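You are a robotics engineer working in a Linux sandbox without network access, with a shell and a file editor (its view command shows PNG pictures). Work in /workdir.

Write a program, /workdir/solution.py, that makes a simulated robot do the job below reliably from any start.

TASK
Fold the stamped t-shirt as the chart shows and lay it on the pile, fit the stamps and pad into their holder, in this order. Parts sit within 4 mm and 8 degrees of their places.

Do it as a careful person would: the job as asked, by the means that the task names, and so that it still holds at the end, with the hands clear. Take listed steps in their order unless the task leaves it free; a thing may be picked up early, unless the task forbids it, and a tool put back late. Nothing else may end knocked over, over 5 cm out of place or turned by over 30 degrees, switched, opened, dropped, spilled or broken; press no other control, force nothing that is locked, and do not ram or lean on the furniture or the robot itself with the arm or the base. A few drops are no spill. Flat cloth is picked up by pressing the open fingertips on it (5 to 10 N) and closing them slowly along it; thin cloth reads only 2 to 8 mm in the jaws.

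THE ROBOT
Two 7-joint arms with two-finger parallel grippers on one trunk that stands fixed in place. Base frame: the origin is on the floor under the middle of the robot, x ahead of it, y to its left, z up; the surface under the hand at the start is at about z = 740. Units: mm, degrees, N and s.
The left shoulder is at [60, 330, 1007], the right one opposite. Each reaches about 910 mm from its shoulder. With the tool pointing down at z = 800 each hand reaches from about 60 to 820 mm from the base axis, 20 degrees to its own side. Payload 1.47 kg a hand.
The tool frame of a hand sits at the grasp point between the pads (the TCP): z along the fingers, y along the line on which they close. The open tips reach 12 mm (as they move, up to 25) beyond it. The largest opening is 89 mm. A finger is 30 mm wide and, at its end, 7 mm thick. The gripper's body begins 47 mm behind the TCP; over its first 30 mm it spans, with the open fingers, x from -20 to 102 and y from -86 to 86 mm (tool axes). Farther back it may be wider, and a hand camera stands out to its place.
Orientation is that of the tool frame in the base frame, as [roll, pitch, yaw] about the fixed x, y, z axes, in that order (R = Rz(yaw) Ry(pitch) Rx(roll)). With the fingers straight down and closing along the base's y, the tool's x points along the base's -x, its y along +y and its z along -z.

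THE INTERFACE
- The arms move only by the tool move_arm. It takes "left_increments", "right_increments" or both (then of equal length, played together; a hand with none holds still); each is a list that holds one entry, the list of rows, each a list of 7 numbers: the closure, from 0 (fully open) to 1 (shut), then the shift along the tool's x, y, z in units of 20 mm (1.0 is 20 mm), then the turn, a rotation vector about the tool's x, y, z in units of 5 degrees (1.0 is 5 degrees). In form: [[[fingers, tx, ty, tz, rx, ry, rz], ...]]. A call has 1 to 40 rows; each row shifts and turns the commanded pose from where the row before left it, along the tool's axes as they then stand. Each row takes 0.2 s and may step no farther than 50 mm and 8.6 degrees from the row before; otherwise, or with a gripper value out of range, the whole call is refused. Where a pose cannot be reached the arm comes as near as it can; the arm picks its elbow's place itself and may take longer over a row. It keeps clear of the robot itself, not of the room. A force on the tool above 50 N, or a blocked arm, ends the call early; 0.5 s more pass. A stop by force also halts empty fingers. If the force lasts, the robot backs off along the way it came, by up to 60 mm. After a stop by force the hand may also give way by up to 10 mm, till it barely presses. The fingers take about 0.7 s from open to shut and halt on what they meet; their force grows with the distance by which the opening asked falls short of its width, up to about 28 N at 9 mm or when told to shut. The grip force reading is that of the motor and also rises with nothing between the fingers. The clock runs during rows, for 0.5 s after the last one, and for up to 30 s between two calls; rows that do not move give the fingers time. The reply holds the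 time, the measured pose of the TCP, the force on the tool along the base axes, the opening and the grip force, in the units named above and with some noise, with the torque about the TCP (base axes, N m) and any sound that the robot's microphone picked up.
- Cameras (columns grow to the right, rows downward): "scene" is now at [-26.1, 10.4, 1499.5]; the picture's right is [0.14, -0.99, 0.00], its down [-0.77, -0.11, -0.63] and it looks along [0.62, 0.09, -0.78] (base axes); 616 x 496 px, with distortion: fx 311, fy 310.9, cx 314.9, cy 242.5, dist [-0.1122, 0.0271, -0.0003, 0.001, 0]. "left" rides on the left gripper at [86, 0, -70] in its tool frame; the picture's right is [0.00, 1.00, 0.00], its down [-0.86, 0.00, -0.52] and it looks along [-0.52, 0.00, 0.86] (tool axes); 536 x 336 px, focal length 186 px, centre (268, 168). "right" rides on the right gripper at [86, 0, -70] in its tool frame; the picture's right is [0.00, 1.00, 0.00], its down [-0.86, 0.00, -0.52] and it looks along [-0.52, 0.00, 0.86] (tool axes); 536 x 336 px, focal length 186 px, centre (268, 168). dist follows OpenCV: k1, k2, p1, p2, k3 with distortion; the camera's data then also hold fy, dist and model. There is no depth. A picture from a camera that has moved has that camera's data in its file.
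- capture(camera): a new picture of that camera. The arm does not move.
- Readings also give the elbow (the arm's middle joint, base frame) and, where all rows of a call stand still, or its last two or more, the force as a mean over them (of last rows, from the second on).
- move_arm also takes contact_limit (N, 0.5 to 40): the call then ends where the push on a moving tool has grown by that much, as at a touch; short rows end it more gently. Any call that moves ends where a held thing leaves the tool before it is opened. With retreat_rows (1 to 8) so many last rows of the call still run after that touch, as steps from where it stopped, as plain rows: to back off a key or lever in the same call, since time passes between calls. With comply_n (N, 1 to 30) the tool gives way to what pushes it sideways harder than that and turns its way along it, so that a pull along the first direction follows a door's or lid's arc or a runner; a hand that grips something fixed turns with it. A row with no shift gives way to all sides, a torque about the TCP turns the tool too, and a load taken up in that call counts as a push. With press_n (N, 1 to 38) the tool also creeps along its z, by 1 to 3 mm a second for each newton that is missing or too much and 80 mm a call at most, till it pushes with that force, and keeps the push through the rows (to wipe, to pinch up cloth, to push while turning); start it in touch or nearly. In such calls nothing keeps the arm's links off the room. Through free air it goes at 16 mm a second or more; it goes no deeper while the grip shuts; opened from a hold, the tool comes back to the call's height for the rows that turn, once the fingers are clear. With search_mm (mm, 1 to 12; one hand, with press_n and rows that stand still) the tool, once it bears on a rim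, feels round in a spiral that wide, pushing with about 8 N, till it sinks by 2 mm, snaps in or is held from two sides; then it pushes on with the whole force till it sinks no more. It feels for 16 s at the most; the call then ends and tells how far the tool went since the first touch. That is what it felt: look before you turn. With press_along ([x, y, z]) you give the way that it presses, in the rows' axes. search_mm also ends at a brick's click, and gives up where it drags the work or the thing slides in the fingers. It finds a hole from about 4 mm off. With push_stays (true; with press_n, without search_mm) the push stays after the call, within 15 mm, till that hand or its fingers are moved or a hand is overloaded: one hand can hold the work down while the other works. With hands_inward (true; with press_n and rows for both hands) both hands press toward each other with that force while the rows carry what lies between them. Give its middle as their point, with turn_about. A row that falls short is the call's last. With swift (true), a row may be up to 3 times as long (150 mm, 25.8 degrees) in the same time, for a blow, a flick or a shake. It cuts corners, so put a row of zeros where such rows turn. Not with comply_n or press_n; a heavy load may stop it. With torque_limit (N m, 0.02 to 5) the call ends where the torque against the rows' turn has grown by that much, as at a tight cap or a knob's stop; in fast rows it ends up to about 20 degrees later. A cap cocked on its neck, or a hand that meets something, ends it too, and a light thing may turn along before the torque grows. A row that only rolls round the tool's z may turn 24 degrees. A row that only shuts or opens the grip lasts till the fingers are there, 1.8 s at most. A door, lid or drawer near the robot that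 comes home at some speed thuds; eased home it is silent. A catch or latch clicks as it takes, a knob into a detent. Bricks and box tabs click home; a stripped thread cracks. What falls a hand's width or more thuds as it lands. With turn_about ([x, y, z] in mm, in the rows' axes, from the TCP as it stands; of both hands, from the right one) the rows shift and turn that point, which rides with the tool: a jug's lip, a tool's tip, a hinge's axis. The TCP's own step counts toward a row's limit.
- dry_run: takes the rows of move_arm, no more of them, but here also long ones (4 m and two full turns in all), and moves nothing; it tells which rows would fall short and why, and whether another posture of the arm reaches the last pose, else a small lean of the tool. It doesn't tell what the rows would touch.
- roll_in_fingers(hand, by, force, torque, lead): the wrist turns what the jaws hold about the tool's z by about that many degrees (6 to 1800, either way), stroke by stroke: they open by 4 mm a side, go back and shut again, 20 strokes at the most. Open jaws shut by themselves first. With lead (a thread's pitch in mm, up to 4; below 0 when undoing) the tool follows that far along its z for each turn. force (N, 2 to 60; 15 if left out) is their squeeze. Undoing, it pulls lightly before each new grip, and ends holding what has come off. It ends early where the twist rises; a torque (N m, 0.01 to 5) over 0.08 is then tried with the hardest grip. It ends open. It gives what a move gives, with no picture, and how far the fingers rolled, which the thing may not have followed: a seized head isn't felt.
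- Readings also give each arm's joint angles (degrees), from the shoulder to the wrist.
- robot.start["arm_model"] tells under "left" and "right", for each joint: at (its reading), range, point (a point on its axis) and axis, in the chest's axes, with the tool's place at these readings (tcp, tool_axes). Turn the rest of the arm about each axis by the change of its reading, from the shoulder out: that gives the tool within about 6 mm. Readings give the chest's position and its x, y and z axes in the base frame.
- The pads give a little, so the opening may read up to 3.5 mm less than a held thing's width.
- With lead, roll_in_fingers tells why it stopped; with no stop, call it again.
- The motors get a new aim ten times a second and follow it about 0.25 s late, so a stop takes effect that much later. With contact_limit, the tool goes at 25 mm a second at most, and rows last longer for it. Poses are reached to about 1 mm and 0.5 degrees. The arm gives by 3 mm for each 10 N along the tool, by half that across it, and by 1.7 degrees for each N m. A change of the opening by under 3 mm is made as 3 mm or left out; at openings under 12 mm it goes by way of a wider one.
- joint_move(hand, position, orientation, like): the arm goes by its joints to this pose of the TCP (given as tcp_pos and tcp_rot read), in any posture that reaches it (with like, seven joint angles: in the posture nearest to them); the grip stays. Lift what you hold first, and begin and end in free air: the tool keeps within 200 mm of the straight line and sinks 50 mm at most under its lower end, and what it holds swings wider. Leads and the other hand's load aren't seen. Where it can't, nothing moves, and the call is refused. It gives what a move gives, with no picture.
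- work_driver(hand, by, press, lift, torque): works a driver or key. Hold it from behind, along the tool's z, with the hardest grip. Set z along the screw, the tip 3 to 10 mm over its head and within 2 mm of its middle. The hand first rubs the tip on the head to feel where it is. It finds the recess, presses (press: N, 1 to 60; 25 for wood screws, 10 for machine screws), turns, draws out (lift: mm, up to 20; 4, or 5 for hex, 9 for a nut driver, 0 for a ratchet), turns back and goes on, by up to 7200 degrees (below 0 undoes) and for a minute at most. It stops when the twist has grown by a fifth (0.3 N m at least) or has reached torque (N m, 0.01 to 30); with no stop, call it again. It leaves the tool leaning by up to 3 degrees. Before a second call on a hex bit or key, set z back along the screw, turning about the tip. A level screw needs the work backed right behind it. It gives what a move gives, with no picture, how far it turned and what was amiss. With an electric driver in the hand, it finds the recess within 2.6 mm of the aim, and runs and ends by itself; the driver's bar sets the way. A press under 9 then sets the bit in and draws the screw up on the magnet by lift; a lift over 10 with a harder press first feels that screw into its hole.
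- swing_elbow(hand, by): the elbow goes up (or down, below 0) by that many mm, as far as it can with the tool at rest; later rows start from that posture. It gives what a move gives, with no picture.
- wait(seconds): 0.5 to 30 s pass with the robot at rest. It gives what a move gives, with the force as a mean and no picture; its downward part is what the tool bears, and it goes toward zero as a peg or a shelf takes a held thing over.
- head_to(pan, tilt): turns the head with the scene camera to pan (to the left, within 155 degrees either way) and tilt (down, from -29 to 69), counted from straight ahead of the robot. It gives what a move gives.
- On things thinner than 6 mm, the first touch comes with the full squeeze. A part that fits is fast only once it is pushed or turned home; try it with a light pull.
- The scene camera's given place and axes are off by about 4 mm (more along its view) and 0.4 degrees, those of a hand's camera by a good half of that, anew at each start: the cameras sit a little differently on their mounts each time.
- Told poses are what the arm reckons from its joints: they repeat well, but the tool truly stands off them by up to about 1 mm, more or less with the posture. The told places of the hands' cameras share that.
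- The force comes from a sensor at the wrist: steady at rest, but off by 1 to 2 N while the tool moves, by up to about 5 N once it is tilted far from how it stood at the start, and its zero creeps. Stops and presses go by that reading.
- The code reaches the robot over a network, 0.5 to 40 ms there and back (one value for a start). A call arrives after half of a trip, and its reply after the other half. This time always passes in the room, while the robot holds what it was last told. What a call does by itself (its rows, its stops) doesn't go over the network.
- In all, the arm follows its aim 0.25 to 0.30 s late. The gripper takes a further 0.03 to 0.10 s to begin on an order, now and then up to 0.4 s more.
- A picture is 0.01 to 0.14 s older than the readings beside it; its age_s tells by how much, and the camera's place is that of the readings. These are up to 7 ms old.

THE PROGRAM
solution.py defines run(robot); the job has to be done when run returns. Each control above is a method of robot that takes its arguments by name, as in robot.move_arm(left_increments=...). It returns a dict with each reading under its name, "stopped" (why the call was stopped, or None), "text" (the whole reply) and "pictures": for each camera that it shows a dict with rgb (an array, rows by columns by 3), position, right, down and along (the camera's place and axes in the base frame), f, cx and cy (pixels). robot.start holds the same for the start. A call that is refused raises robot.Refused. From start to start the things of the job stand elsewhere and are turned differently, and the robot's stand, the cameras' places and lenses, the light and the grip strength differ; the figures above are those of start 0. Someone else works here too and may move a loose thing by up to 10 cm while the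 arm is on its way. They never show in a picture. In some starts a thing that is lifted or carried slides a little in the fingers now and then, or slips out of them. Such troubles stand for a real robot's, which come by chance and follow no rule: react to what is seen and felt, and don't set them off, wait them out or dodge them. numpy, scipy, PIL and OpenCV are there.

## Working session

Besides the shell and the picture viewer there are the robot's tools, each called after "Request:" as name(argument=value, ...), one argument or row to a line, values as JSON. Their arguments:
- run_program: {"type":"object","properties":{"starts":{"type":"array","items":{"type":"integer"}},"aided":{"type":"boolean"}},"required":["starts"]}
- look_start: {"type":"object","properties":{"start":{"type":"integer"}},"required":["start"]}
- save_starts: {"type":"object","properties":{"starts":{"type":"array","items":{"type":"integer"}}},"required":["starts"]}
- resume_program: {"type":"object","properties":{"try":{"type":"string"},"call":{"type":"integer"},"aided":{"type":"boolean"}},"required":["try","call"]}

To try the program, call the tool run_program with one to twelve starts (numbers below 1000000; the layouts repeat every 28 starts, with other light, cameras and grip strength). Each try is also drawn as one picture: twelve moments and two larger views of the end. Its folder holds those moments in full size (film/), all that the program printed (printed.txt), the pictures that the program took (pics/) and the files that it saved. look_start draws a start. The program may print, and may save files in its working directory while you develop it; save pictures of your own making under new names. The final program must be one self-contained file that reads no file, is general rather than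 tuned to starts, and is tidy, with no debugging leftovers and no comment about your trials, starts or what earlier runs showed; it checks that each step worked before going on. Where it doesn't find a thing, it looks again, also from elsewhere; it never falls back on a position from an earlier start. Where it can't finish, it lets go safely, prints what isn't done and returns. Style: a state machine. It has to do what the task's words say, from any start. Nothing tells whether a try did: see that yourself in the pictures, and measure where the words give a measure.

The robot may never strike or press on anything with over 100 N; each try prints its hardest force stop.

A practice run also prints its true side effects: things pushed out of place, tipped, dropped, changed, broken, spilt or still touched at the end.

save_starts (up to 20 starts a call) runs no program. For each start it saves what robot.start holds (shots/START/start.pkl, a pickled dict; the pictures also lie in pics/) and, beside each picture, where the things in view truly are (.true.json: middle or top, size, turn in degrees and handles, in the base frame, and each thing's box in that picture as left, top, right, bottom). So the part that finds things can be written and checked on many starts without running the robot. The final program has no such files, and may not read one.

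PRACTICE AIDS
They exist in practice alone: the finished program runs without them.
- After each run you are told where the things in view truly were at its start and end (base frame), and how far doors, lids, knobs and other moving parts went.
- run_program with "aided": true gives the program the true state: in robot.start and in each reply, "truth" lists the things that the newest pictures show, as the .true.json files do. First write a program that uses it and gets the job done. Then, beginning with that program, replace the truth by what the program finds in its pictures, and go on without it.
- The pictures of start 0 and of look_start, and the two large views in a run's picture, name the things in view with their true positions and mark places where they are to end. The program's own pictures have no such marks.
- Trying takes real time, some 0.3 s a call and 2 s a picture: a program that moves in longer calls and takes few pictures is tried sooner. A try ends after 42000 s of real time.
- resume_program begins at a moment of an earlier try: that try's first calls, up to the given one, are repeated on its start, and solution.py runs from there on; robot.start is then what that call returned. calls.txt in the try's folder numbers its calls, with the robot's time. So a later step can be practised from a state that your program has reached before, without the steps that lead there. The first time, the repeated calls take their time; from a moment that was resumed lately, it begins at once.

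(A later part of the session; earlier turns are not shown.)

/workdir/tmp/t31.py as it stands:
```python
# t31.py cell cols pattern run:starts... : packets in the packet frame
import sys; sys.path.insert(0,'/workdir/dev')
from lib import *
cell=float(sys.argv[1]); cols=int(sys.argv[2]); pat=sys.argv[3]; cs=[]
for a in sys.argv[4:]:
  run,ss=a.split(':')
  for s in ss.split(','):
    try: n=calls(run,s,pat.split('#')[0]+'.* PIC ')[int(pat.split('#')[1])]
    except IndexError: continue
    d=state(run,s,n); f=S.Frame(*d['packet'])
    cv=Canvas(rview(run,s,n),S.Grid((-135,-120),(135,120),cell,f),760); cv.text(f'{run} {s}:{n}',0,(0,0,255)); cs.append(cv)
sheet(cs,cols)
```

View /workdir/tmp/a.png

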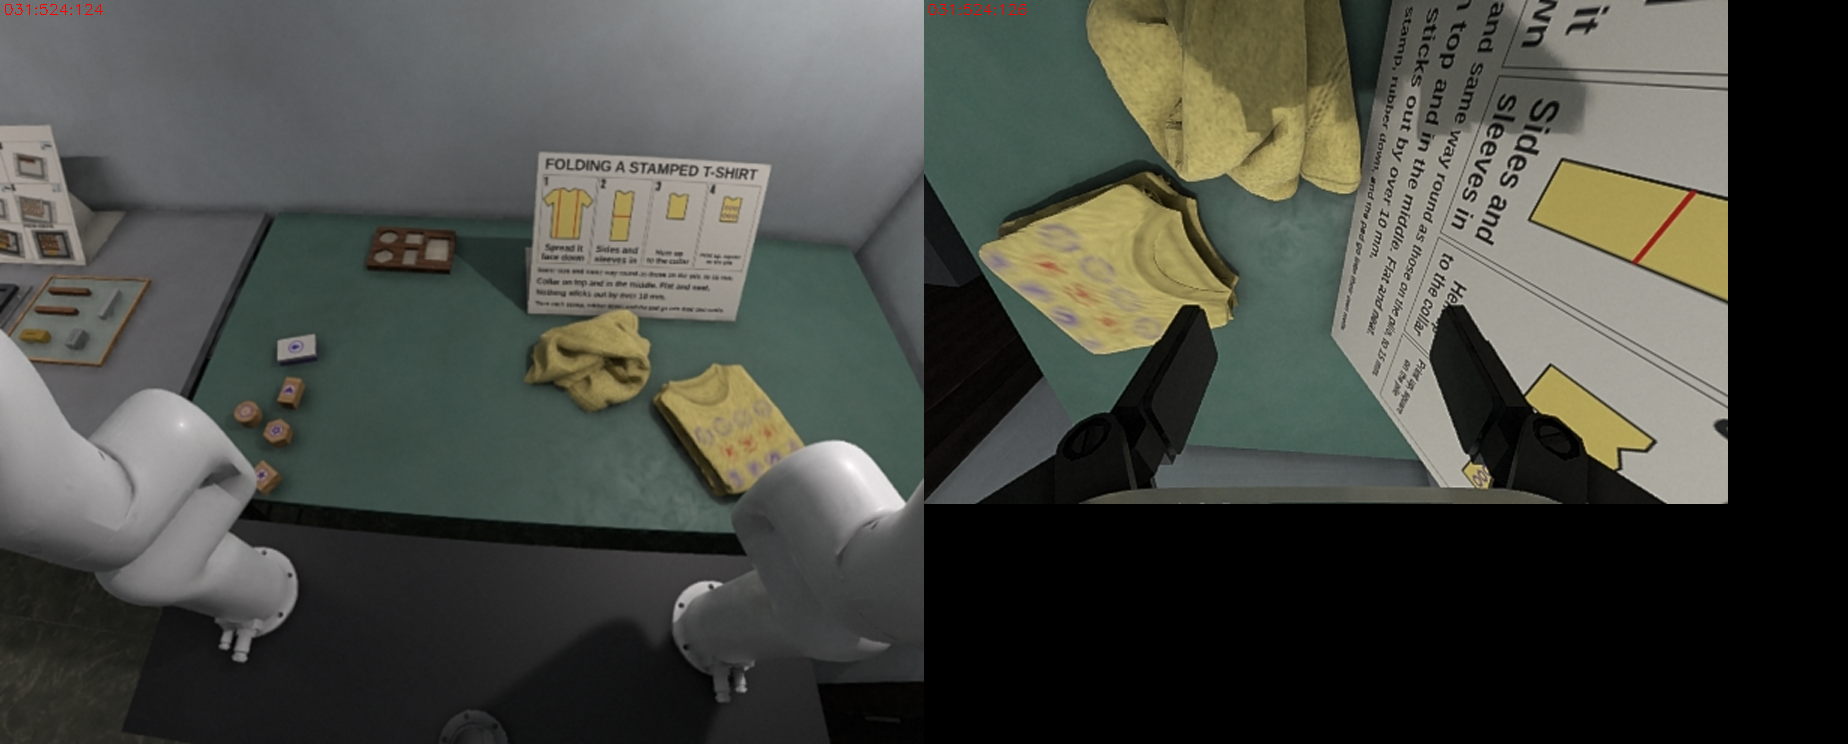

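```bash
cd /workdir && awk '/== FLATTEN/{f=1} /== FOLD_HEM/{f=0} f' runs/031_start516/log.txt | cut -c1-260 | head -90
```

```text
== FLATTEN call 109 t 194
110 travel<rest<overview<flatten 12 t198 R1698 l[170, 729, 906] j[7, 1, -77] o29.6 F[0, 0, 0] r[169, -726, 905] j[-12, -2, -75] o29.6 F[0, 0, 0] 
111 look_toward<overview<flatten PIC scene
  .. tips [([574, -230], -55, 0.3), ([576, 216], 53, 0.3), ([316, 138], 131, 0.34), ([316, -162], -138, 0.36)]
  .. hem (306.1,-15.9,0.9)
112 travel<pinch<flatten<flatten 11 t200 R1708 l[315, 120, 833] j[60, 31, -73] o39.6 F[0, 0, 0] r[322, -152, 835] j[44, 23, -74] o39.6 F[0, 0, -1] 
113 pinch<flatten<flatten 2 t202 R1723 l[313, 121, 774] j[77, 18, -63] o39.6 F[0, 1, -1] r[321, -153, 773] j[51, 12, -66] o39.6 F[0, 0, 0] 
114 pinch<flatten<flatten 13 t205 R1846 l[333, 119, 767] j[109, 18, -64] o3.3 F[-2, 0, 9] r[340, -150, 767] j[51, -1, -58] o3.7 F[-2, 0, 8] 
115 abreast<flatten<flatten 14 t209 R2001 l[481, 136, 1227] j[64, -12, -57] o3.3 F[0, 0, 0] r[484, -136, 1227] j[44, -7, -60] o3.7 F[0, 0, -1] 
116 flatten<flatten wait t211 R2051 
117 abreast<flatten<flatten 16 t214 R2205 l[243, 136, 815] j[64, 52, -81] o3.3 F[0, 0, 0] r[244, -137, 815] j[53, 40, -72] o3.3 F[0, 0, 0] 
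118 abreast<flatten<flatten 2 t217 R2297 l[197, 135, 776] j[45, 36, -59] o3.3 F[0, 1, 0] r[198, -138, 775] j[43, 35, -58] o3.3 F[0, 0, 0] 
119 release<flatten<flatten 7 t219 R2362 l[182, 135, 826] j[34, 31, -53] o30.3 F[0, 0, 0] r[183, -137, 825] j[33, 30, -53] o30.0 F[0, 0, -1] 
== FLATTEN call 119 t 219
120 travel<rest<overview<flatten 11 t223 R2404 l[173, 730, 904] j[-22, -3, -29] o30.3 F[0, 0, 0] r[172, -727, 906] j[-21, -3, -30] o30.0 F[0, 0, 0] 
121 look_toward<overview<flatten PIC scene
  .. hem (217.4,-0.3,-0.6)
  .. centred (186.5,0.7,-0.9)
== FOLD_SIDES call 121 t 223
122 look_toward<overview<fold_sides PIC scene
123 travel<pinch<turn_over<fold_side 15 t227 R2421 l[535, 197, 888] j[27, -6, -160] o40.3 F[0, 0, 0] r[272, 158, 836] j[37, -20, 82] o40.0 F[0, 0, 0] 
124 pinch<turn_over<fold_side<<genexpr> 3 t229 R2457 l[534, 196, 774] j[23, -16, -154] o40.3 F[0, 1, 0] r[271, 158, 774] j[34, -27, 86] o40.0 F[0, 0, 0] 
125 pinch<turn_over<fold_side<<genexpr> 13 t232 R2595 l[535, 178, 768] j[23, -17, -151] o3.3 F[-1, 2, 8] r[271, 143, 767] j[34, -28, 86] o3.3 F[1, 2, 6] 
126 turn_over<fold_side<<genexpr><fold_sides 8 t235 R2680 l[530, 4, 775] j[26, -21, -132] o3.3 F[0, 1, 1] r[269, 32, 774] j[38, -18, 74] o3.3 F[0, 0, 0] 
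127 release<turn_over<fold_side<<genexpr> 7 t237 R2751 l[530, -11, 825] j[28, -19, -133] o30.0 F[0, 1, 0] r[269, 18, 825] j[44, -3, 62] o30.3 F[0, 0, 0] 
== FOLD_SIDES call 127 t 237
128 rest<overview<fold_sides 3 t238 R2771 r[268, -112, 825] j[33, 18, 34] o30.3 F[0, 0, 0] 
129 travel<rest<overview<fold_sides 14 t242 R2780 l[172, 731, 906] j[-21, -3, -118] o30.0 F[0, 1, 0] r[168, -726, 904] j[-23, -4, 50] o30.3 F[0, 0, 0] 
130 look_toward<overview<fold_sides PIC scene
131 travel<pinch<turn_over<fold_side 19 t246 R2794 l[272, -157, 833] j[32, -17, 78] o40.0 F[0, 1, 0] r[476, -204, 876] j[14, -1, -162] o40.3 F[0, 0, 0] 
132 pinch<turn_over<fold_side<<genexpr> 3 t247 R2814 l[272, -157, 774] j[28, -22, 80] o40.0 F[0, 0, 0] r[475, -205, 774] j[17, -8, -156] o40.3 F[0, 0, 0] 
133 pinch<turn_over<fold_side<<genexpr> 13 t250 R2921 l[271, -142, 767] j[28, -22, 81] o2.2 F[0, -1, 6] r[479, -186, 767] j[17, -10, -153] o3.3 F[0, -2, 7] 
134 turn_over<fold_side<<genexpr><fold_sides 8 t253 R3010 l[272, -36, 774] j[30, -14, 69] o2.2 F[0, 1, 1] r[480, -12, 774] j[21, -16, -131] o3.3 F[-1, 0, 1] 
135 release<turn_over<fold_side<<genexpr> 7 t255 R3081 l[273, -22, 824] j[34, -3, 60] o30.3 F[0, 1, -1] r[480, 3, 824] j[24, -13, -132] o30.3 F[0, 0, 0] 
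== FOLD_SIDES call 135 t 255
136 rest<overview<fold_sides 3 t256 R3086 l[269, 45, 832] j[34, 0, 44] o30.3 F[-1, 1, -1] STOP stopped in row 3 (right hand): the force on the tool passed its limit at 75 N (the reading
137 travel<rest<overview<fold_sides 14 t257 R3090 l[301, 46, 884] j[32, -1, 40] o30.3 F[-1, 0, 0] r[503, 6, 888] j[21, -14, -114] o30.3 F[-1, 1, 0] STOP stopped in row 4 (left hand): the force on the tool passed its limit at 70 N (the readings
!! TROUBLE stopped in row 4 (left hand): the force on the tool passed its limit at 70 N (the readings are from after the stop) (hand on the other arm); the commanded pose is now the measured one
138 let_go 1 t258 R3093 l[302, 46, 883] j[32, 0, 40] o30.3 F[0, 0, -1] r[504, 7, 888] j[21, -13, -116] o30.3 F[0, 1, 0] 
139 let_go 3 t260 R3096 l[302, 46, 883] j[32, 0, 41] o60.3 F[0, 0, 0] r[505, 7, 888] j[21, -13, -116] o60.3 F[0, 0, 0] 
== FOLD_SIDES call 139 t 260
140 rest<overview<fold_sides 3 t261 R3100 l[300, 109, 890] j[28, -2, 27] o60.3 F[0, 1, -1] STOP stopped in row 3 (left hand): the force on the tool passed its limit at 72 N (the readings
141 travel<rest<overview<fold_sides 14 t265 R3110 l[148, 724, 883] j[-35, -4, 22] o60.3 F[0, 1, 0] r[202, -742, 882] j[-28, 1, -115] o60.3 F[0, 0, 0] 
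!! TROUBLE the left hand fell short
142 let_go 1 t267 R3115 l[148, 724, 883] j[-35, -4, 22] o60.3 F[0, 1, 0] r[202, -742, 882] j[-28, 1, -115] o60.3 F[0, 0, 0] 
143 let_go 3 t268 R3118 l[148, 724, 883] j[-35, -4, 22] o60.3 F[0, 1, 0] r[202, -742, 882] j[-28, 1, -115] o60.3 F[0, 0, 0] 
== FOLD_SIDES call 143 t 268
144 travel<rest<overview<fold_sides 3 t269 R3121 l[170, 730, 904] j[-33, -5, 23] o60.3 F[0, 1, 0] r[170, -727, 904] j[-30, -5, -111] o60.3 F[0, 0, 0] 
145 rest<overview<fold_sides joint_move t270 R3126 l[170, 730, 904] j[-5, 0, 20] o60.3 F[0, 0, 0] 
146 rest<overview<fold_sides joint_move t272 R3132 r[171, -727, 904] j[-5, -1, -114] o60.3 F[0, 0, 0] 
147 look_toward<overview<fold_sides PIC scene
```

```bash
cd /workdir && for s in 511 508; do awk '/== RETURN_PILE/{f=1} /== RETURN_HOLDER/{f=0} f' runs/031_start$s/log.txt | cut -c1-230 | grep -v "head_to\| PIC " | head -70; echo; done
```

```text
== RETURN_PILE call 194 t 401
195 travel<close_view<sight_pile<return_pile 3 t402 R5172 r[457, -392, 1038] j[17, 5, 76] o88.8 F[0, 0, 0] 
  .. sight_pile pile(457.3,-389.4,-186.3)
197 travel<shove<return_pile 21 t407 R5187 l[472, -249, 828] j[66, -54, -22] o88.8 F[0, 0, 0] r[442, -528, 828] j[4, 14, 54] o88.8 F[-1, 0, 0] 
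198 shove<return_pile 3 t408 R5190 l[474, -248, 762] j[61, -57, -22] o88.8 F[0, 0, 0] r[442, -528, 759] j[7, 15, 52] o88.8 F[-1, 0, 1] 
199 shove<return_pile 16 t412 R5301 l[407, -289, 761] j[46, -67, 35] o88.8 F[-1, 2, 1] r[507, -486, 760] j[11, 4, 37] o88.8 F[0, -3, 0] 
200 shove<return_pile 16 t416 R5414 l[351, -353, 761] j[35, -64, 84] o88.8 F[-2, 1, 2] r[560, -422, 759] j[16, -10, 13] o88.8 F[1, 0, 1] 
201 shove<return_pile 6 t417 R5429 l[324, -345, 790] j[38, -65, 87] o88.8 F[0, 0, 0] r[588, -432, 805] j[18, -10, 13] o88.8 F[-1, 0, 0] 
  .. ['left hand out of reach, approached as far as the arm can: row 5 (row 5: the arm would meet the other arm; short by 17.0 mm and 0.0 degrees)']
!! TROUBLE the left hand fell short
202 let_go 5 t418 R5432 l[324, -344, 794] j[38, -64, 87] o88.8 F[0, 0, 0] r[589, -432, 819] j[18, -9, 12] o88.8 F[-1, 0, 0] 
  .. ['left hand out of reach, approached as far as the arm can: row 1 (row 1: the arm would meet the other arm; short by 12.0 mm and 0.0 degrees)']
203 let_go 3 t420 R5435 l[324, -344, 794] j[38, -64, 87] o59.5 F[0, 0, 0] r[588, -432, 819] j[18, -9, 12] o60.1 F[-1, 0, 0] 
204 let_go 4 t421 R5466 l[423, -244, 795] j[38, -67, 84] o59.5 F[-1, 1, 2] 
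== RETURN_PILE call 204 t 421
205 travel<rest<close_view<sight_pile 18 t426 R5546 l[168, 729, 905] j[24, 4, 36] o59.5 F[0, 1, 0] 
206 travel<close_view<sight_pile<return_pile 5 t428 R5559 r[461, -389, 1040] j[19, 5, 3] o88.8 F[0, 0, 0] 
  .. sight_pile pile(472.4,-372.4,-494.2)
208 travel<shove<return_pile 23 t434 R5575 l[373, -275, 833] j[63, -65, -129] o88.4 F[0, 0, 0] r[572, -469, 829] j[16, -3, 29] o88.8 F[0, 0, 0] 
209 shove<return_pile 3 t436 R5581 l[372, -277, 759] j[58, -69, -127] o88.4 F[0, 0, 0] r[572, -468, 759] j[15, -4, 30] o88.8 F[-1, 0, 1] 
210 shove<return_pile 15 t440 R5685 l[340, -329, 830] j[56, -63, -105] o88.4 F[0, 0, 0] r[605, -416, 829] j[20, -10, 15] o88.8 F[0, 0, 0] 
  .. shove ([('left', 270, 0, 12), ('right', 450, 0, 12)], '(472.4,-372.4,-494.2)', '(472.4,-372.4,-468.0)')
== RETURN_PILE call 210 t 440
211 rest<close_view<sight_pile<return_pile 3 t441 R5688 l[340, -199, 829] j[64, -63, -96] o88.4 F[0, 0, 0] 
212 travel<rest<close_view<sight_pile 16 t445 R5697 l[170, 730, 902] j[103, -35, -93] o88.4 F[0, 0, 0] 
213 rest<close_view<sight_pile<return_pile joint_move t448 R5704 l[169, 729, 902] j[-3, 0, -120] o88.4 F[0, 0, 0] 
214 travel<close_view<sight_pile<return_pile 6 t450 R5709 r[474, -372, 1039] j[22, 5, 5] o88.8 F[-1, 0, 0] 
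  .. sight_pile pile(472.1,-371.5,-469.0)
216 travel<shove<return_pile 18 t454 R5722 l[523, -223, 828] j[30, -17, -55] o88.8 F[0, 1, 1] r[421, -522, 829] j[12, 16, 64] o88.8 F[0, 0, 0] 
217 shove<return_pile 3 t456 R5731 l[523, -222, 758] j[29, -19, -55] o88.4 F[0, 0, 1] r[420, -521, 760] j[15, 16, 63] o88.8 F[0, 0, 0] 
218 shove<return_pile 16 t460 R5899 l[372, -289, 760] j[7, -16, 35] o88.8 F[-2, 1, 1] r[572, -453, 760] j[22, -10, 31] o88.8 F[1, -2, 2] 
219 shove<return_pile 6 t462 R5938 l[349, -270, 830] j[9, -16, 36] o88.4 F[0, 0, 0] r[596, -472, 829] j[22, -8, 29] o88.8 F[0, 0, 0] 
  .. shove ([('left', 180, 180, 12), ('right', 360, 0, 12)], '(472.1,-371.5,-469.0)', '(472.1,-371.5,-399.0)')
== RETURN_PILE call 219 t 462
220 travel<rest<close_view<sight_pile 17 t466 R5947 l[166, 729, 902] j[-44, -7, 30] o88.4 F[0, 0, 0] 
221 rest<close_view<sight_pile<return_pile joint_move t469 R5951 l[167, 728, 902] j[-3, 0, 25] o88.4 F[-1, 0, 0] 
222 travel<close_view<sight_pile<return_pile 6 t470 R5955 r[473, -374, 1038] j[28, 7, 18] o88.8 F[0, 0, 1] 
  .. sight_pile pile(468.0,-366.8,-398.2)
224 travel<shove<return_pile 14 t475 R5966 r[344, -270, 830] j[16, -5, -119] o88.8 F[0, 0, 0] 
225 shove<return_pile 3 t477 R5970 r[343, -269, 759] j[31, -31, -98] o88.8 F[0, 0, 0] 
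226 shove<return_pile 16 t481 R6037 r[469, -391, 781] j[31, -28, -142] o88.8 F[0, 0, 0] 
227 shove<return_pile 2 t482 R6039 r[470, -391, 827] j[37, -5, -159] o88.8 F[0, 0, 0] 
  .. shove ([('right', 180, 0, 12)], '(468.0,-366.8,-38.2)', '(614.1,-454.9,-23.8)')
== RETURN_PILE call 227 t 482
228 travel<close_view<sight_pile<return_pile 8 t484 R6043 r[614, -452, 1039] j[36, -12, -82] o88.8 F[0, 0, 0] 
  .. sight_pile pile(618.4,-449.7,-380.4)
230 travel<shove<return_pile 6 t486 R6048 r[667, -319, 829] j[30, -33, -47] o88.8 F[0, 0, 0] 
231 shove<return_pile 3 t487 R6051 r[668, -320, 760] j[27, -36, -45] o88.8 F[0, 0, 0] 
232 shove<return_pile 16 t492 R6109 r[578, -593, 759] j[24, -39, -76] o88.8 F[0, 0, 0] 
233 shove<return_pile 16 t496 R6156 r[547, -800, 806] j[21, -32, -91] o88.8 F[0, 0, 0] 
234 shove<return_pile 1 t497 R6158 r[547, -800, 830] j[21, -31, -92] o88.8 F[0, 0, 0] 
  .. shove ([('right', 90, 0, 12)], '(618.4,-449.7,-20.4)', '(494.2,-928.3,-22.6)')
== RETURN_PILE call 234 t 497
235 travel<close_view<sight_pile<return_pile 5 t498 R6161 r[458, -873, 1030] j[23, -16, -83] o88.8 F[0, 1, 0] 
  .. sight_pile pile(498.6,-925.3,-381.2)
237 travel<shove<return_pile 17 t503 R6171 r[350, -869, 829] j[-11, 20, 124] o88.8 F[0, 0, 0] 
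238 shove<return_pile 3 t505 R6175 r[351, -867, 759] j[-9, 24, 120] o88.8 F[0, 0, 0] 
239 shove<return_pile 12 t508 R6204 r[379, -875, 830] j[-11, 21, 126] o88.8 F[0, 0, 0] 
  .. shove ([('right', 180, 0, 12)], '(498.6,-925.3,-21.2)', '(524.8,-935.9,-22.6)')
== RETURN_PILE call 239 t 508
240 travel<close_view<sight_pile<return_pile 6 t510 R6208 r[473, -872, 1023] j[-6, 4, 89] o88.8 F[0, 0, 0] 
  .. sight_pile pile(531.2,-928.7,-379.1)

== RETURN_PILE call 212 t 444
213 travel<close_view<sight_pile<return_pile 3 t446 R6191 r[437, -322, 1038] j[31, 12, 76] o88.8 F[1, 0, 0] 
  .. sight_pile pile(436.4,-318.2,174.9)
215 travel<shove<return_pile 21 t451 R6203 l[450, -177, 829] j[58, -39, -26] o88.8 F[0, -1, 0] r[423, -456, 829] j[18, 17, 59] o88.8 F[1, 0, 0] 
216 shove<return_pile 3 t452 R6205 l[450, -176, 760] j[51, -45, -24] o88.8 F[0, -1, 0] r[424, -457, 760] j[17, 16, 58] o88.8 F[1, 0, 0] 
217 shove<return_pile 16 t456 R6254 l[380, -222, 762] j[22, -51, 37] o88.8 F[0, 0, 0] r[490, -413, 759] j[22, 1, 44] o88.8 F[1, -1, 0] 
218 shove<return_pile 16 t460 R6309 l[308, -259, 785] j[11, -48, 83] o88.8 F[0, -1, 0] r[561, -377, 782] j[25, -11, 26] o88.8 F[1, 0, 0] 
219 shove<return_pile 2 t461 R6313 l[308, -259, 832] j[13, -44, 78] o88.8 F[0, -1, 0] r[561, -378, 829] j[28, -9, 25] o88.8 F[1, 0, 0] 
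  .. shove ([('left', 270, 180, 25), ('right', 450, 0, 12)], '(436.4,-318.2,174.9)', '(436.4,-318.2,244.9)')
== RETURN_PILE call 219 t 461
220 rest<close_view<sight_pile<return_pile 3 t463 R6316 l[308, -129, 832] j[10, -49, 81] o88.8 F[0, -1, 0] 
221 travel<rest<close_view<sight_pile 15 t467 R6325 l[169, 730, 904] j[-45, -7, 42] o88.8 F[0, 0, 0] 
222 rest<close_view<sight_pile<return_pile joint_move t468 R6329 l[169, 730, 904] j[-4, 0, 36] o88.8 F[0, -1, 0] 
223 travel<close_view<sight_pile<return_pile 5 t470 R6332 r[438, -318, 1038] j[28, 11, 10] o88.8 F[0, 0, 0] 
  .. sight_pile pile(436.7,-316.1,244.6)
225 travel<shove<return_pile 17 t474 R6341 l[504, -174, 828] j[48, -32, -54] o88.8 F[0, -1, 0] r[367, -459, 829] j[26, 27, 66] o88.8 F[1, 0, 0] 
226 shove<return_pile 3 t476 R6344 l[505, -172, 758] j[45, -35, -54] o88.8 F[0, -1, 0] r[370, -459, 759] j[27, 26, 65] o88.8 F[1, 0, 0] 
227 shove<return_pile 16 t480 R6410 l[346, -225, 760] j[23, -34, 41] o88.8 F[-2, 2, 0] r[528, -408, 762] j[30, -11, 41] o88.8 F[2, -2, 1] 
228 shove<return_pile 6 t481 R6435 l[326, -203, 829] j[28, -29, 39] o88.8 F[0, -1, 0] r[547, -429, 830] j[32, -8, 38] o88.8 F[1, 0, 0] 
  .. shove ([('left', 180, 180, 12), ('right', 360, 0, 12)], '(436.7,-316.1,244.6)', '(436.7,-316.1,314.6)')
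== RETURN_PILE call 228 t 481
229 travel<rest<close_view<sight_pile 16 t485 R6443 l[168, 729, 906] j[-28, -4, 21] o88.8 F[0, 0, 0] 
230 rest<close_view<sight_pile<return_pile joint_move t486 R6446 l[168, 729, 906] j[-8, -1, 19] o88.8 F[0, -1, 0] 
231 travel<close_view<sight_pile<return_pile 6 t488 R6449 r[438, -317, 1038] j[36, 15, 21] o88.8 F[0, 0, 0] 
  .. sight_pile pile(432.0,-311.2,315.7)
233 travel<shove<return_pile 13 t492 R6457 r[318, -200, 830] j[29, 2, -103] o88.8 F[1, 0, 0] 
234 shove<return_pile 3 t493 R6460 r[320, -201, 759] j[43, -24, -82] o88.8 F[1, 0, 0] 
235 shove<return_pile 16 t497 R6502 r[398, -278, 830] j[33, -3, -119] o88.8 F[1, 0, 0] 
  .. shove ([('right', 180, 0, 12)], '(432.0,-311.2,315.7)', '(510.7,-388.0,315.7)')
== RETURN_PILE call 235 t 497
236 travel<close_view<sight_pile<return_pile 6 t499 R6508 r[511, -384, 1038] j[21, 2, -91] o88.8 F[1, 0, 0] 
  .. sight_pile pile(510.5,-387.5,317.4)
238 travel<shove<return_pile 22 t505 R6523 l[394, -278, 832] j[40, -60, -122] o88.8 F[0, 0, 0] r[625, -494, 829] j[22, -10, -149] o88.8 F[1, 0, 0] 
239 shove<return_pile 3 t506 R6526 l[392, -279, 761] j[36, -68, -116] o88.8 F[0, 0, 0] r[628, -495, 759] j[21, -12, -149] o88.8 F[1, 0, 0] 
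240 shove<return_pile 15 t510 R6580 l[357, -338, 788] j[32, -60, -97] o88.8 F[0, 0, 0] r[660, -436, 805] j[25, -17, -163] o88.8 F[0, 0, 0] 
  .. ['left hand out of reach, approached as far as the arm can: row 14 (row 14: the arm would meet the other arm; short by 20.0 mm and 0.0 degrees)']
!! TROUBLE the left hand fell short
241 let_go 5 t511 R6582 l[357, -338, 788] j[32, -60, -97] o88.8 F[0, 0, 0] r[660, -436, 819] j[25, -17, -163] o88.8 F[0, 0, 0] 
  .. ['left hand out of reach, approached as far as the arm can: row 1 (row 1: the arm would meet the other arm; short by 16.0 mm and 0.0 degrees)']
242 let_go 3 t513 R6586 l[357, -338, 788] j[32, -60, -97] o59.9 F[0, 0, 0] r[660, -436, 819] j[25, -17, -163] o59.9 F[1, 0, 0] 
243 let_go 4 t514 R6610 l[457, -237, 788] j[31, -61, -101] o59.9 F[0, 0, 0] 
== RETURN_PILE call 243 t 514
244 travel<rest<close_view<sight_pile 18 t518 R6642 l[167, 729, 906] j[4, 0, -120] o59.9 F[0, 0, 0] 
245 travel<close_view<sight_pile<return_pile 8 t521 R6646 r[510, -385, 1038] j[21, 2, -92] o88.8 F[1, 0, 0] 
  .. sight_pile pile(525.3,-380.3,318.7)
247 travel<shove<return_pile 18 t526 R6659 l[406, -275, 830] j[45, -49, -136] o88.8 F[0, 0, 0] r[635, -477, 830] j[21, -8, -150] o88.8 F[1, 0, 0] 
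248 shove<return_pile 3 t528 R6674 l[404, -276, 758] j[41, -52, -134] o88.8 F[0, 0, 0] r[634, -476, 760] j[20, -10, -150] o88.8 F[1, 0, 0] 
249 shove<return_pile 15 t531 R6751 l[375, -332, 829] j[36, -45, -115] o88.8 F[0, -1, 0] r[663, -425, 829] j[24, -15, -164] o88.8 F[0, 0, 0] 
  .. shove ([('left', 180, 0, 12), ('right', 360, 180, 16)], '(525.3,-380.3,318.7)', '(525.3,-380.3,342.0)')
== RETURN_PILE call 249 t 531
250 rest<close_view<sight_pile<return_pile 3 t532 R6754 l[375, -203, 830] j[44, -47, -107] o88.8 F[0, 0, 0] 
251 travel<rest<close_view<sight_pile 16 t536 R6764 l[168, 730, 909] j[-2, -1, -120] o88.8 F[0, 0, 0] 
252 travel<close_view<sight_pile<return_pile 8 t538 R6770 r[526, -378, 1039] j[19, 1, -90] o88.8 F[0, 0, 0] 
  .. sight_pile pile(524.9,-378.0,341.7)
254 travel<shove<return_pile 6 t541 R6776 r[568, -247, 828] j[24, -24, -42] o88.8 F[1, 0, 0] 
255 shove<return_pile 3 t542 R6779 r[569, -246, 760] j[21, -29, -39] o88.8 F[1, 0, 0] 
256 shove<return_pile 16 t546 R6862 r[488, -527, 758] j[12, -34, -81] o88.8 F[1, 0, 0] 
257 shove<return_pile 16 t550 R6931 r[482, -854, 758] j[12, -25, -118] o88.8 F[1, 1, 0] 
258 shove<return_pile 5 t552 R6945 r[485, -825, 828] j[13, -23, -118] o88.8 F[1, 0, 0] 
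  .. shove ([('right', 90, 0, 12)], '(524.9,-378.0,-18.3)', '(473.0,-962.4,-5.0)')
== RETURN_PILE call 258 t 552
259 travel<close_view<sight_pile<return_pile 6 t554 R6949 r[435, -899, 1027] j[8, -6, -88] o88.8 F[1, 0, 0] 
  .. sight_pile pile(453.2,-960.1,340.8)
261 travel<shove<return_pile 17 t558 R6960 r[304, -907, 828] j[-25, 32, 110] o88.8 F[1, 1, 0] 
262 shove<return_pile 3 t560 R6963 r[304, -909, 760] j[-21, 37, 105] o88.8 F[1, 0, 0] 
263 shove<return_pile 12 t563 R6995 r[332, -925, 829] j[-22, 31, 110] o88.8 F[1, 0, 0] 
  .. shove ([('right', 180, 0, 12)], '(453.2,-960.1,-19.2)', '(483.4,-969.8,-16.4)')
== RETURN_PILE call 263 t 563
264 travel<close_view<sight_pile<return_pile 6 t565 R7000 r[435, -901, 1025] j[-19, 13, 84] o88.8 F[1, 0, 0] 
  .. sight_pile pile(492.2,-986.7,332.2)
```

```bash
cd /workdir; for r in 022 023 024 031; do grep -h -A2 "travel<pinch<turn_over<fold_side" runs/${r}_start*/log.txt | grep "^[0-9]* pinch<turn_over" | grep " l\[.* r\[" | sed -E 's/.* l\[([-0-9]+), ([-0-9]+),.* r\[([-0-9]+), ([-0-9]+),.*/\1 \2 \3 \4/' | awk '{d=$1-$3; if(d<0)d=-d; printf "%d ", d} END{print ""}' | tr ' ' '\n' | sort -n | awk 'NR%2==0' | head -12 | tr '\n' ' '; echo; done; grep -l "other arm" runs/02[234]_start*/log.txt runs/031_start*/log.txt
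```

```text
246 254 260 274 277 282 286 290 291 293 300 302 
226 240 243 258 262 267 270 292 293 295 296 297 
203 245 257 263 283 284 288 289 297 298 301 303 
runs/022_start400/log.txt
runs/031_start508/log.txt
runs/031_start511/log.txt
runs/031_start516/log.txt
```

```bash
cd /workdir && cat src/g_pile.py; cat src/e_cloth.py
```

```text
# ---------------------------------------------------------------- sliding the pile

CURVE = 0.09
AMPLE_GAP = 30.0
EASY_X = 470.0


@dataclass(frozen=True)
class Pusher:
    """Open fingers against a side of the pile, leaning clear of what lies on it.

    The side is the angle of its normal in the pile's frame. A flip of 180 has the camera over the pile.
    The fingers come down and go up at a gap from that side.
    """
    hand: str
    side: float
    flip: float
    lean: float
    gap: float

    def pose(self, pile, off=0.0):
        face, half = pile.shifted((0, 0), self.side), abs(PILE.outline[0] @ heading(self.side))
        spot = raised(face.at((half + 13.5 + off * self.gap, 0)), TABLE + 5 + 0.2 * self.lean)
        tips = Pose(spot, face.angle + 180 + self.flip, -self.lean * face.u, FULL_OPENING)
        return replace(tips, point=tips.at((0, 0, tips_short(FULL_OPENING))))


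def course(pile, goal, side):
    """The frames through which a push from one side takes the pile toward a goal, curving by CURVE degrees a mm at most."""
    face = goal.shifted((0, 0), side)
    distance, aside = face.local(pile.origin)
    first = wrap(pile.angle - goal.angle)
    turn = np.clip(-first, -CURVE * distance, CURVE * distance)
    spare = CURVE * distance - abs(turn)
    bulge = np.clip(6 * (bearing((distance, aside)) - first - turn / 2), -spare, spare)
    shares = np.linspace(0, 1, 2 + int(distance / 22))
    angles = first + shares * (turn + bulge * (1 - shares))
    drifts = np.append(0, np.cumsum(np.tan(np.radians(angles[1:] + angles[:-1]) / 2))) * distance * shares[1]
    return [Frame(face.at((distance * (1 - share), aside - drift)), goal.angle + angle)
            for share, drift, angle in zip(shares, drifts, angles)]


class Slider:
    """Draws the bare pile by its top, and pushes it by its sides once the shirt lies on it."""

    def __init__(self, arms, scene):
        self.arms, self.scene = arms, scene
        self.failed = []

    def drawing(self, goal):
        """The poses that draw the pile to a goal, turning it on the near part of the table and as far as the wrist can."""
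        start, plans = self.scene.pile.frame, []
        shortest, way = wrap(goal.angle - start.angle), goal.origin - start.origin
        middle = start.origin + way * ([0.9, 0.25] if way[0] < 0 else [0.2, 0.4])
        turned = goal.origin - unit(goal.origin - middle) * min(50, 0.3 * length(way))
        points = raised([start.origin, middle, turned, goal.origin], TABLE + PILE.height - tips_short(FULL_OPENING))
        for turn, share, roll in itertools.product(
                (shortest, shortest - math.copysign(360, shortest)), (1, 0.5, 0), range(15, 350, 15)):
            yaws = azimuth(RIGHT, start.origin) + roll + share * (turn + np.clip(turn, -6, 6)) * np.array([0, 0, 1, 1])
            if all(12 < yaw - azimuth(RIGHT, point) < 348 for point, yaw in zip(points, yaws)):
                poses = [squarely(RIGHT, Pose(point, yaw, opening=FULL_OPENING)) for point, yaw in zip(points, yaws)]
                if all(self.scene.table.allows(RIGHT, pose) and pose.lean @ heading(pose.yaw) < 20 for pose in poses):
                    cost = 3 * abs(wrap(shortest - share * turn)) + abs(share * turn) + 0.05 * abs(roll - 180)
                    plans.append((cost + sum(length(pose.lean) for pose in poses), poses))
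        if not plans:
            raise Trouble('the pile is out of reach')
        return min(plans, key=lambda plan: plan[0])[1]

    def draw(self, goal):
        """Presses the open fingers on the pile and draws it toward a goal."""
        arms, scene = self.arms, self.scene
        poses = self.drawing(goal)
        scene.homes.setdefault(PILE, scene.pile)
        arms.rest(LEFT)
        arms.travel({RIGHT: poses[0].lifted(14)})
        if not arms.touch_down(RIGHT, 26, 4):
            raise Trouble('the fingers missed the pile')
        sunk = arms.pose(RIGHT).point[2] - poses[0].point[2]
        arms.follow({RIGHT: [pose.lifted(sunk) for pose in [poses[0]] * 3 + poses + [poses[-1]]]},
                    step=18, turn=6, press_n=8)
        reached = arms.pose(RIGHT)
        scene.pile = Item(PILE, Frame(reached.point[:2], scene.pile.frame.angle + reached.yaw - poses[0].yaw))
        arms.lift_off(RIGHT, 60)

    def pusher(self, hand, side, frames):
        """The pusher that can follow one side of the pile through these frames, or None."""
        for (lean, gap), flip in itertools.product(((12, AMPLE_GAP), (25, AMPLE_GAP), (16, 16), (4, 18)), (0, 180)):
            pusher = Pusher(hand, side, flip, lean, gap)
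            if any(pusher == other and frames[0].near(frame, 30, 12) for other, frame in self.failed):
                continue
            poses = [pusher.pose(frames[0], 1), pusher.pose(frames[-1], 1), *map(pusher.pose, frames[2::3])]
            if (all(self.scene.table.allows(hand, pose) for pose in poses)
                    and np.ptp([twist(hand, pose) for pose in poses]) < 200):
                return pusher
        return None

    def stays_clear(self, frames, doubt):
        """Whether the pile stays well on the table, off the chart and off what was set aside."""
        table = self.scene.table
        gaps = [table.chart_gap(raised(frame.at(edge_samples(PILE.outline, 40)[0]), TABLE)) for frame in frames]
        return (min(gaps) >= min(gaps[0], 22 + doubt) and frames[-1].origin[1] < self.scene.lane + 50 - doubt
                and all(frame.origin[0] > table.front + 60 + doubt for frame in frames[1:]))

    @staticmethod
    def strokes(pile, home):
        """What might be done next: the side that each hand takes, and the frames that the pile goes through."""
        wanted = wrap(home.angle - pile.angle)
        for side in range(0, 360, 90):
            facing = (pile.angle + side) % 360
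            for turn in {np.clip(facing + turn, 42, 162) - facing for turn in (wanted, wanted - 20, wanted + 20, -70, -45, 45, 70)}:
                if 42 < facing < 162 and abs(turn) > 12:
                    yield ({LEFT: side, RIGHT: side + 180},
                           [pile.shifted((0, 0), step) for step in np.linspace(0, turn, 2 + int(abs(turn) / 6))])
            for share, turn in ((1, 0), (0.75, 0), (0.5, 0), (1, -12), (1, 12)):
                if abs(wanted + turn) < 30 and home.shifted((0, 0), side + turn).local(pile.origin)[0] > 8:
                    frames = course(pile, home.shifted((0, 0), turn), side)
                    yield {RIGHT: side}, frames[:1 + math.ceil(share * (len(frames) - 1))]
            for distance in (50, 110, 180):
                yield {RIGHT: side}, course(pile, pile.shifted(-distance * heading(side)), side)

    def next_stroke(self, home):
        """The first stroke of the shortest series that brings the pile home, or None if none is worth making.

        A later stroke counts only if it could also be made with the pile a little off its planned place.
        """
        def misfit(frame):
            """How badly the pile is placed, and about how many strokes would mend that."""
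            off, turn = length(frame.origin - home.origin), abs(wrap(frame.angle - home.angle))
            worth = math.hypot(off, 1.8 * turn) / 12
            return (100 + turn, 2.5 + turn / 45) if turn > 28 else (worth, min(worth, 1 + worth / 25))

        order, seen = itertools.count(), set()
        queue, best = [(0, next(order), 0, None, {}, [self.scene.pile.frame])], (math.inf, None)
        while queue and len(seen) < 200 and queue[0][0] < best[0]:
            _, _, count, first, sides, frames = heapq.heappop(queue)
            pile, doubt = frames[-1], 12 if first else 0
            key = (*np.round(pile.origin / 12), round(pile.angle % 360 / 6))
            if key in seen or sides and not self.stays_clear(frames, doubt):
                continue
            doubtful = [Frame(frame.origin + [math.copysign(doubt, frame.origin[0] - EASY_X), 0], frame.angle)
                        for frame in frames]
            pushers = {hand: self.pusher(hand, side, doubtful) for hand, side in sides.items()}
            if all(pushers.values()):
                seen.add(key)
                count += 1.5 * any(pusher.gap < AMPLE_GAP for pusher in pushers.values())
                first = first or pushers and (pushers, frames)
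                best = min(best, (count + misfit(pile)[0], first), key=lambda result: result[0])
                for sides, frames in self.strokes(pile, home):
                    heapq.heappush(queue, (count + 1 + misfit(frames[-1])[1], next(order), count + 1, first, sides, frames))
        return best[1]

    def shove(self, pushers, frames):
        """Sets the fingers down beside the pile, takes it through these frames and lifts them off."""
        arms, first, last = self.arms, frames[0], frames[-1]
        arms.rest(*(hand for hand in HANDS if hand not in pushers))
        try:
            arms.travel({hand: pusher.pose(first, 1).lifted(70) for hand, pusher in pushers.items()}, TABLE + 150)
            arms.move({hand: [pusher.pose(first, 1)] for hand, pusher in pushers.items()}, step=25)
            self.scene.pile = Item(PILE, last)
            arms.move({hand: [pusher.pose(first, off) for off in (0.67, 0.33, 0.13)] + [*map(pusher.pose, frames)]
                       + [pusher.pose(last, off) for off in (0, 0.5, 1)] + [pusher.pose(last, 1).lifted(70)]
                       for hand, pusher in pushers.items()}, step=25)
        except Trouble:
            self.failed += [(pusher, first) for pusher in pushers.values()]
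            raise

# ---------------------------------------------------------------- seeing the shirt

@dataclass(frozen=True)
class Tip:
    """A corner of the cloth's outline. Its bulk is 0.5 on a straight edge and less the more it juts out."""
    point: np.ndarray
    way: np.ndarray
    bulk: float

    def inset(self, by):
        return self.point - by * self.way


class Cloth:
    """The shirt as the head sees it, taken to lie at one height."""

    def __init__(self, view, grid, z, allowed):
        self.grid = grid
        self.mask = largest(TopView(view, grid, z).cloth & allowed)
        if grid.area(self.mask) < 8000:
            raise Trouble('the shirt is not in sight')
        self.mask = grid.depth(self.mask) > max(0.8 * view.pixel_size(raised(self.middle, z)), grid.cell)
        self.soft = grid.blur(self.mask, 4)

    @property
    def points(self):
        return self.grid.xy[self.mask]

    @property
    def middle(self):
        return self.points.mean(axis=0)

    @property
    def outline(self):
        contour = max(cv2.findContours(np.uint8(self.mask), cv2.RETR_EXTERNAL, cv2.CHAIN_APPROX_NONE)[0], key=len)
        return self.grid.xy[contour[:, 0, 1], contour[:, 0, 0]]

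    def covers(self, xy):
        return self.grid.read(self.soft, xy)

    def tips(self):
        outline, points, tips = self.outline, self.points, []
        bulks = self.grid.read(self.grid.blur(self.mask, 20), outline)
        while bulks.min() < 0.42:
            point = outline[bulks.argmin()]
            body = points[np.linalg.norm(points - point, axis=1) < 50].mean(axis=0)
            tips.append(Tip(point, unit(point - body), bulks.min()))
            bulks[np.linalg.norm(outline - point, axis=1) < 45] = 1
        return tips

    def match(self, points, normals, guess, span, turn):
        """Lays edges onto the outline. Gives their frame and the share of them that was found."""
        for blur in (14, 4):
            soft = self.grid.blur(self.mask, blur)

            def scores(frame, shifts):
                inner, outer = (self.grid.read(soft, frame.at(points + side * normals) + shifts[:, None])
                                for side in (-2.5 * blur, 2.5 * blur))
                return (inner - outer).mean(axis=1)

            guess, score = search(scores, guess, span, turn, max(blur, span / 6), 150)
            span, turn = 12, 4
        return guess, score

    def hem(self, guess=None):
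        """The shirt's frame, with its origin in the middle of the hem, if that is near and it and both sides lie open."""
        corners = rectangle(220, HEM_WIDTH) + [110, 0]
        points, normals = edge_samples(corners, 20)
        points, normals = points[normals[:, 0] < 0.5], normals[normals[:, 0] < 0.5]
        guesses = [guess] if guess else [
            Frame((one.point + other.point) / 2, bearing(one.point - other.point) - 90)
            for one, other in itertools.permutations(self.tips(), 2) if 260 < length(one.point - other.point) < 340]
        guesses = [frame for frame in guesses
                   if abs(wrap(frame.angle)) < 45 and self.covers(frame.at([(60, 0), (160, 0)])).min() > 0.5]
        frame, score = max((self.match(points, normals, frame, 24, 9) for frame in guesses),
                           key=lambda result: result[1], default=(None, 0))
        return frame if score > 0.72 else None

    def edges(self, frame, places):
        """Where the cloth ends to the left and to the right of a frame's axis, at these places along it."""
        along, across = frame.local(self.points).T
        rows = [across[np.abs(along - place) < 6] for place in places]
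        if min(len(row) for row in rows) == 0:
            raise Trouble('the shirt does not lie as it was laid')
        return np.array([(row.max(), row.min()) for row in rows]).T

    def ends(self, frame, half):
        """Where the cloth begins and ends along a frame's axis, within this distance of it."""
        far, near = self.edges(frame.shifted((0, 0), -90), np.linspace(-half, half, 7))
        return np.median(near), np.median(far)

    def centred(self, frame, places):
        """The frame, laid onto the cloth's middle line as it runs at these places along it."""
        slope, offset = np.polyfit(places, self.edges(frame, places).mean(axis=0), 1)
        return frame.shifted((0, offset), math.degrees(math.atan(slope)))

    def packet(self, guess):
        """The frame of a folded shirt near a guess, and its length and width."""
        places = np.linspace(-85, 75, 9)
        frame = self.centred(self.match(*edge_samples(PILE.outline, 12), guess, 45, 12)[0], places)
        (left, right), (near, far) = self.edges(frame, places), self.ends(frame, 65)
        return frame.shifted(((near + far) / 2, 0)), np.array([far - near, np.median(left - right)])

    def corner(self, frame, way, depth, among=True):
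        """The point, in a frame, that lies farthest along a way while it is this deep inside the cloth."""
        local = frame.local(self.grid.xy[(self.grid.depth(self.mask) >= depth) & among])
        return local[(local @ way).argmax()] if len(local) else None

    def outside(self, outline, margin):
        """The area of cloth that sticks out beyond an outline."""
        return self.grid.area(self.mask & ~self.grid.fill(outline, margin))

    def missing(self, outline):
        """The area within an outline that the cloth leaves bare."""
        return self.grid.area(self.grid.fill(outline) & ~self.mask)
```

```bash
cd /workdir && cat tmp/t13.py; python3 tmp/t13.py 031 1.9 'overview<fold_sides#0,overview<fold_sides#1,overview<fold_hem#0' 516 527 505 511 2>&1 | tail -3
```

```text
# t13.py run cell pattern#k,... starts : rectified views in the hem's frame
import sys; sys.path.insert(0,'/workdir/dev')
from lib import *
run=sys.argv[1]; cell=float(sys.argv[2]); cs=[]
for pat in sys.argv[3].split(','):
  for s in sys.argv[4:]:
    try: n=calls(run,s,pat.split('#')[0]+'.* PIC ')[int(pat.split('#')[1])]
    except IndexError: cs.append(np.zeros((2,2,3),np.uint8)); continue
    v=rview(run,s,n); d=state(run,s,n); hem=S.Frame(*d['hem']) if d['hem'] else S.Frame(np.array([d['table'][0],d['lane']]))
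    cv=Canvas(v,S.Grid((-30,-230),(470,230),cell,hem),745); cv.text(f'{s}:{n}',0,(0,0,255)); cs.append(cv)
sheet(cs,len(sys.argv)-4)
```

View /workdir/tmp/a.png

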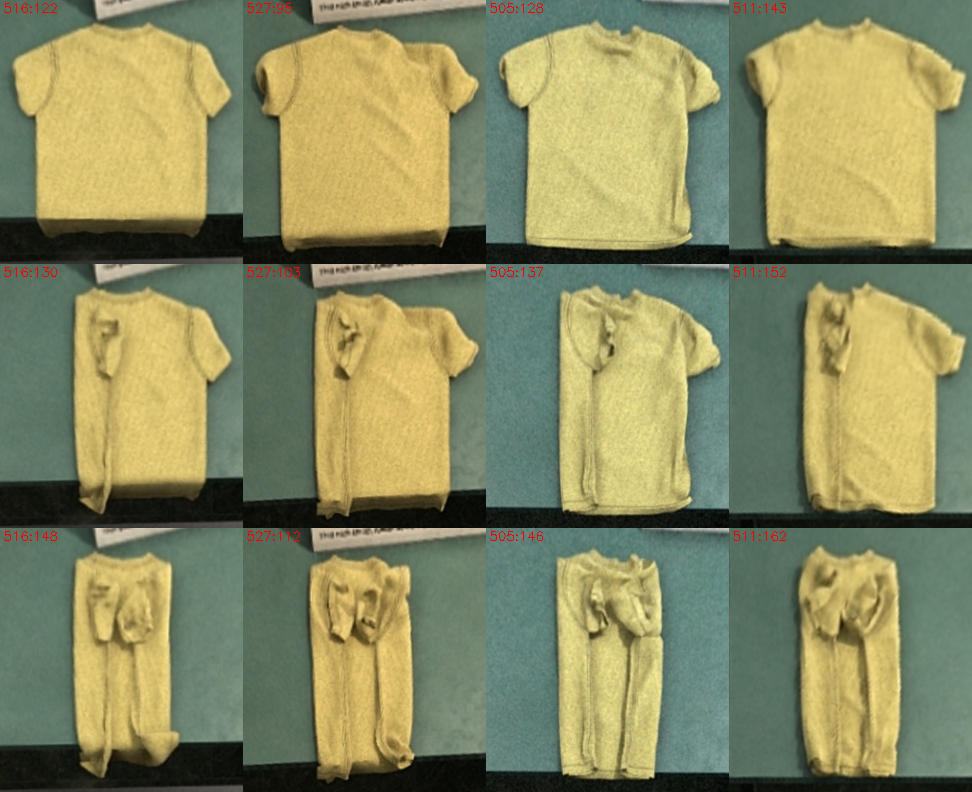

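```bash
cd /workdir && python3 tmp/t31.py 1.0 4 'look_closely<stack#0' 031:504,507,511,516,527,523,519,525,508,512,505 | tail -12; for s in 504 507 511 516 527 523 519 525 508 512 505; do echo "$s $(grep -h '\.\. packet\|\.\. find_print\|\.\. sight_stack' runs/031_start$s/log.txt | tr '\n' ' ' | cut -c1-330)"; done
```

```text
504   .. packet ('(662.5,12.7,-2.0)', [215, 188])   .. find_print (array([18.9,  0.4]), np.float64(-2.5))   .. find_print (array([10.4,  2.2]), np.float64(-2.0)) 
507   .. packet ('(665.4,-4.3,0.1)', [200, 180])   .. find_print (array([11.9, 12.3]), np.float64(2.8))   .. find_print (array([13.2,  5.9]), np.float64(-7.2)) 
511   .. packet ('(658.7,-179.5,-1.6)', [215, 182])   .. find_print (array([13.3,  9.8]), np.float64(-3.0))   .. find_print (array([10.4, 11.1]), np.float64(-0.7)) 
516   .. packet ('(487.4,-8.1,0.8)', [211, 186])   .. find_print (array([ 8.9, -1.9]), np.float64(2.4))   .. find_print (array([10.8, -2. ]), np.float64(2.5)) 
527   .. packet ('(565.0,-59.8,-2.0)', [213, 184])   .. find_print (array([24.7, -2.1]), np.float64(-5.6))   .. find_print (array([8.8, 2.1]), np.float64(-2.7)) 
523   .. packet ('(598.2,0.7,1.4)', [222, 186])   .. find_print (array([2.7, 8. ]), np.float64(4.9))   .. find_print (array([10.7,  4.1]), np.float64(2.1)) 
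519   .. packet ('(530.4,2.2,0.6)', [191, 180])   .. find_print (array([11.5,  9.9]), np.float64(4.1))   .. find_print (array([9.8, 8.3]), np.float64(-1.3)) 
525   .. packet ('(495.3,34.4,-4.5)', [208, 181])   .. find_print (array([16.5, -5.5]), np.float64(-1.3))   .. find_print (array([11.1, -3.4]), np.float64(-0.4)) 
508   .. packet ('(612.5,-106.4,-1.3)', [219, 184])   .. find_print (array([12.5, -6.8]), np.float64(1.3))   .. find_print (array([ 9.8, -4.3]), np.float64(2.1)) 
512   .. packet ('(517.0,1.0,-1.0)', [216, 184])   .. find_print (array([ 5.7, 14.8]), np.float64(4.1))   .. find_print (array([ 9.4, 10. ]), np.float64(1.3)) 
505   .. packet ('(538.8,4.9,-0.4)', [212, 180])   .. find_print (array([36.1, 12.8]), np.float64(5.9))   .. find_print (array([7.1, 6.4]), np.float64(1.9)) 
```

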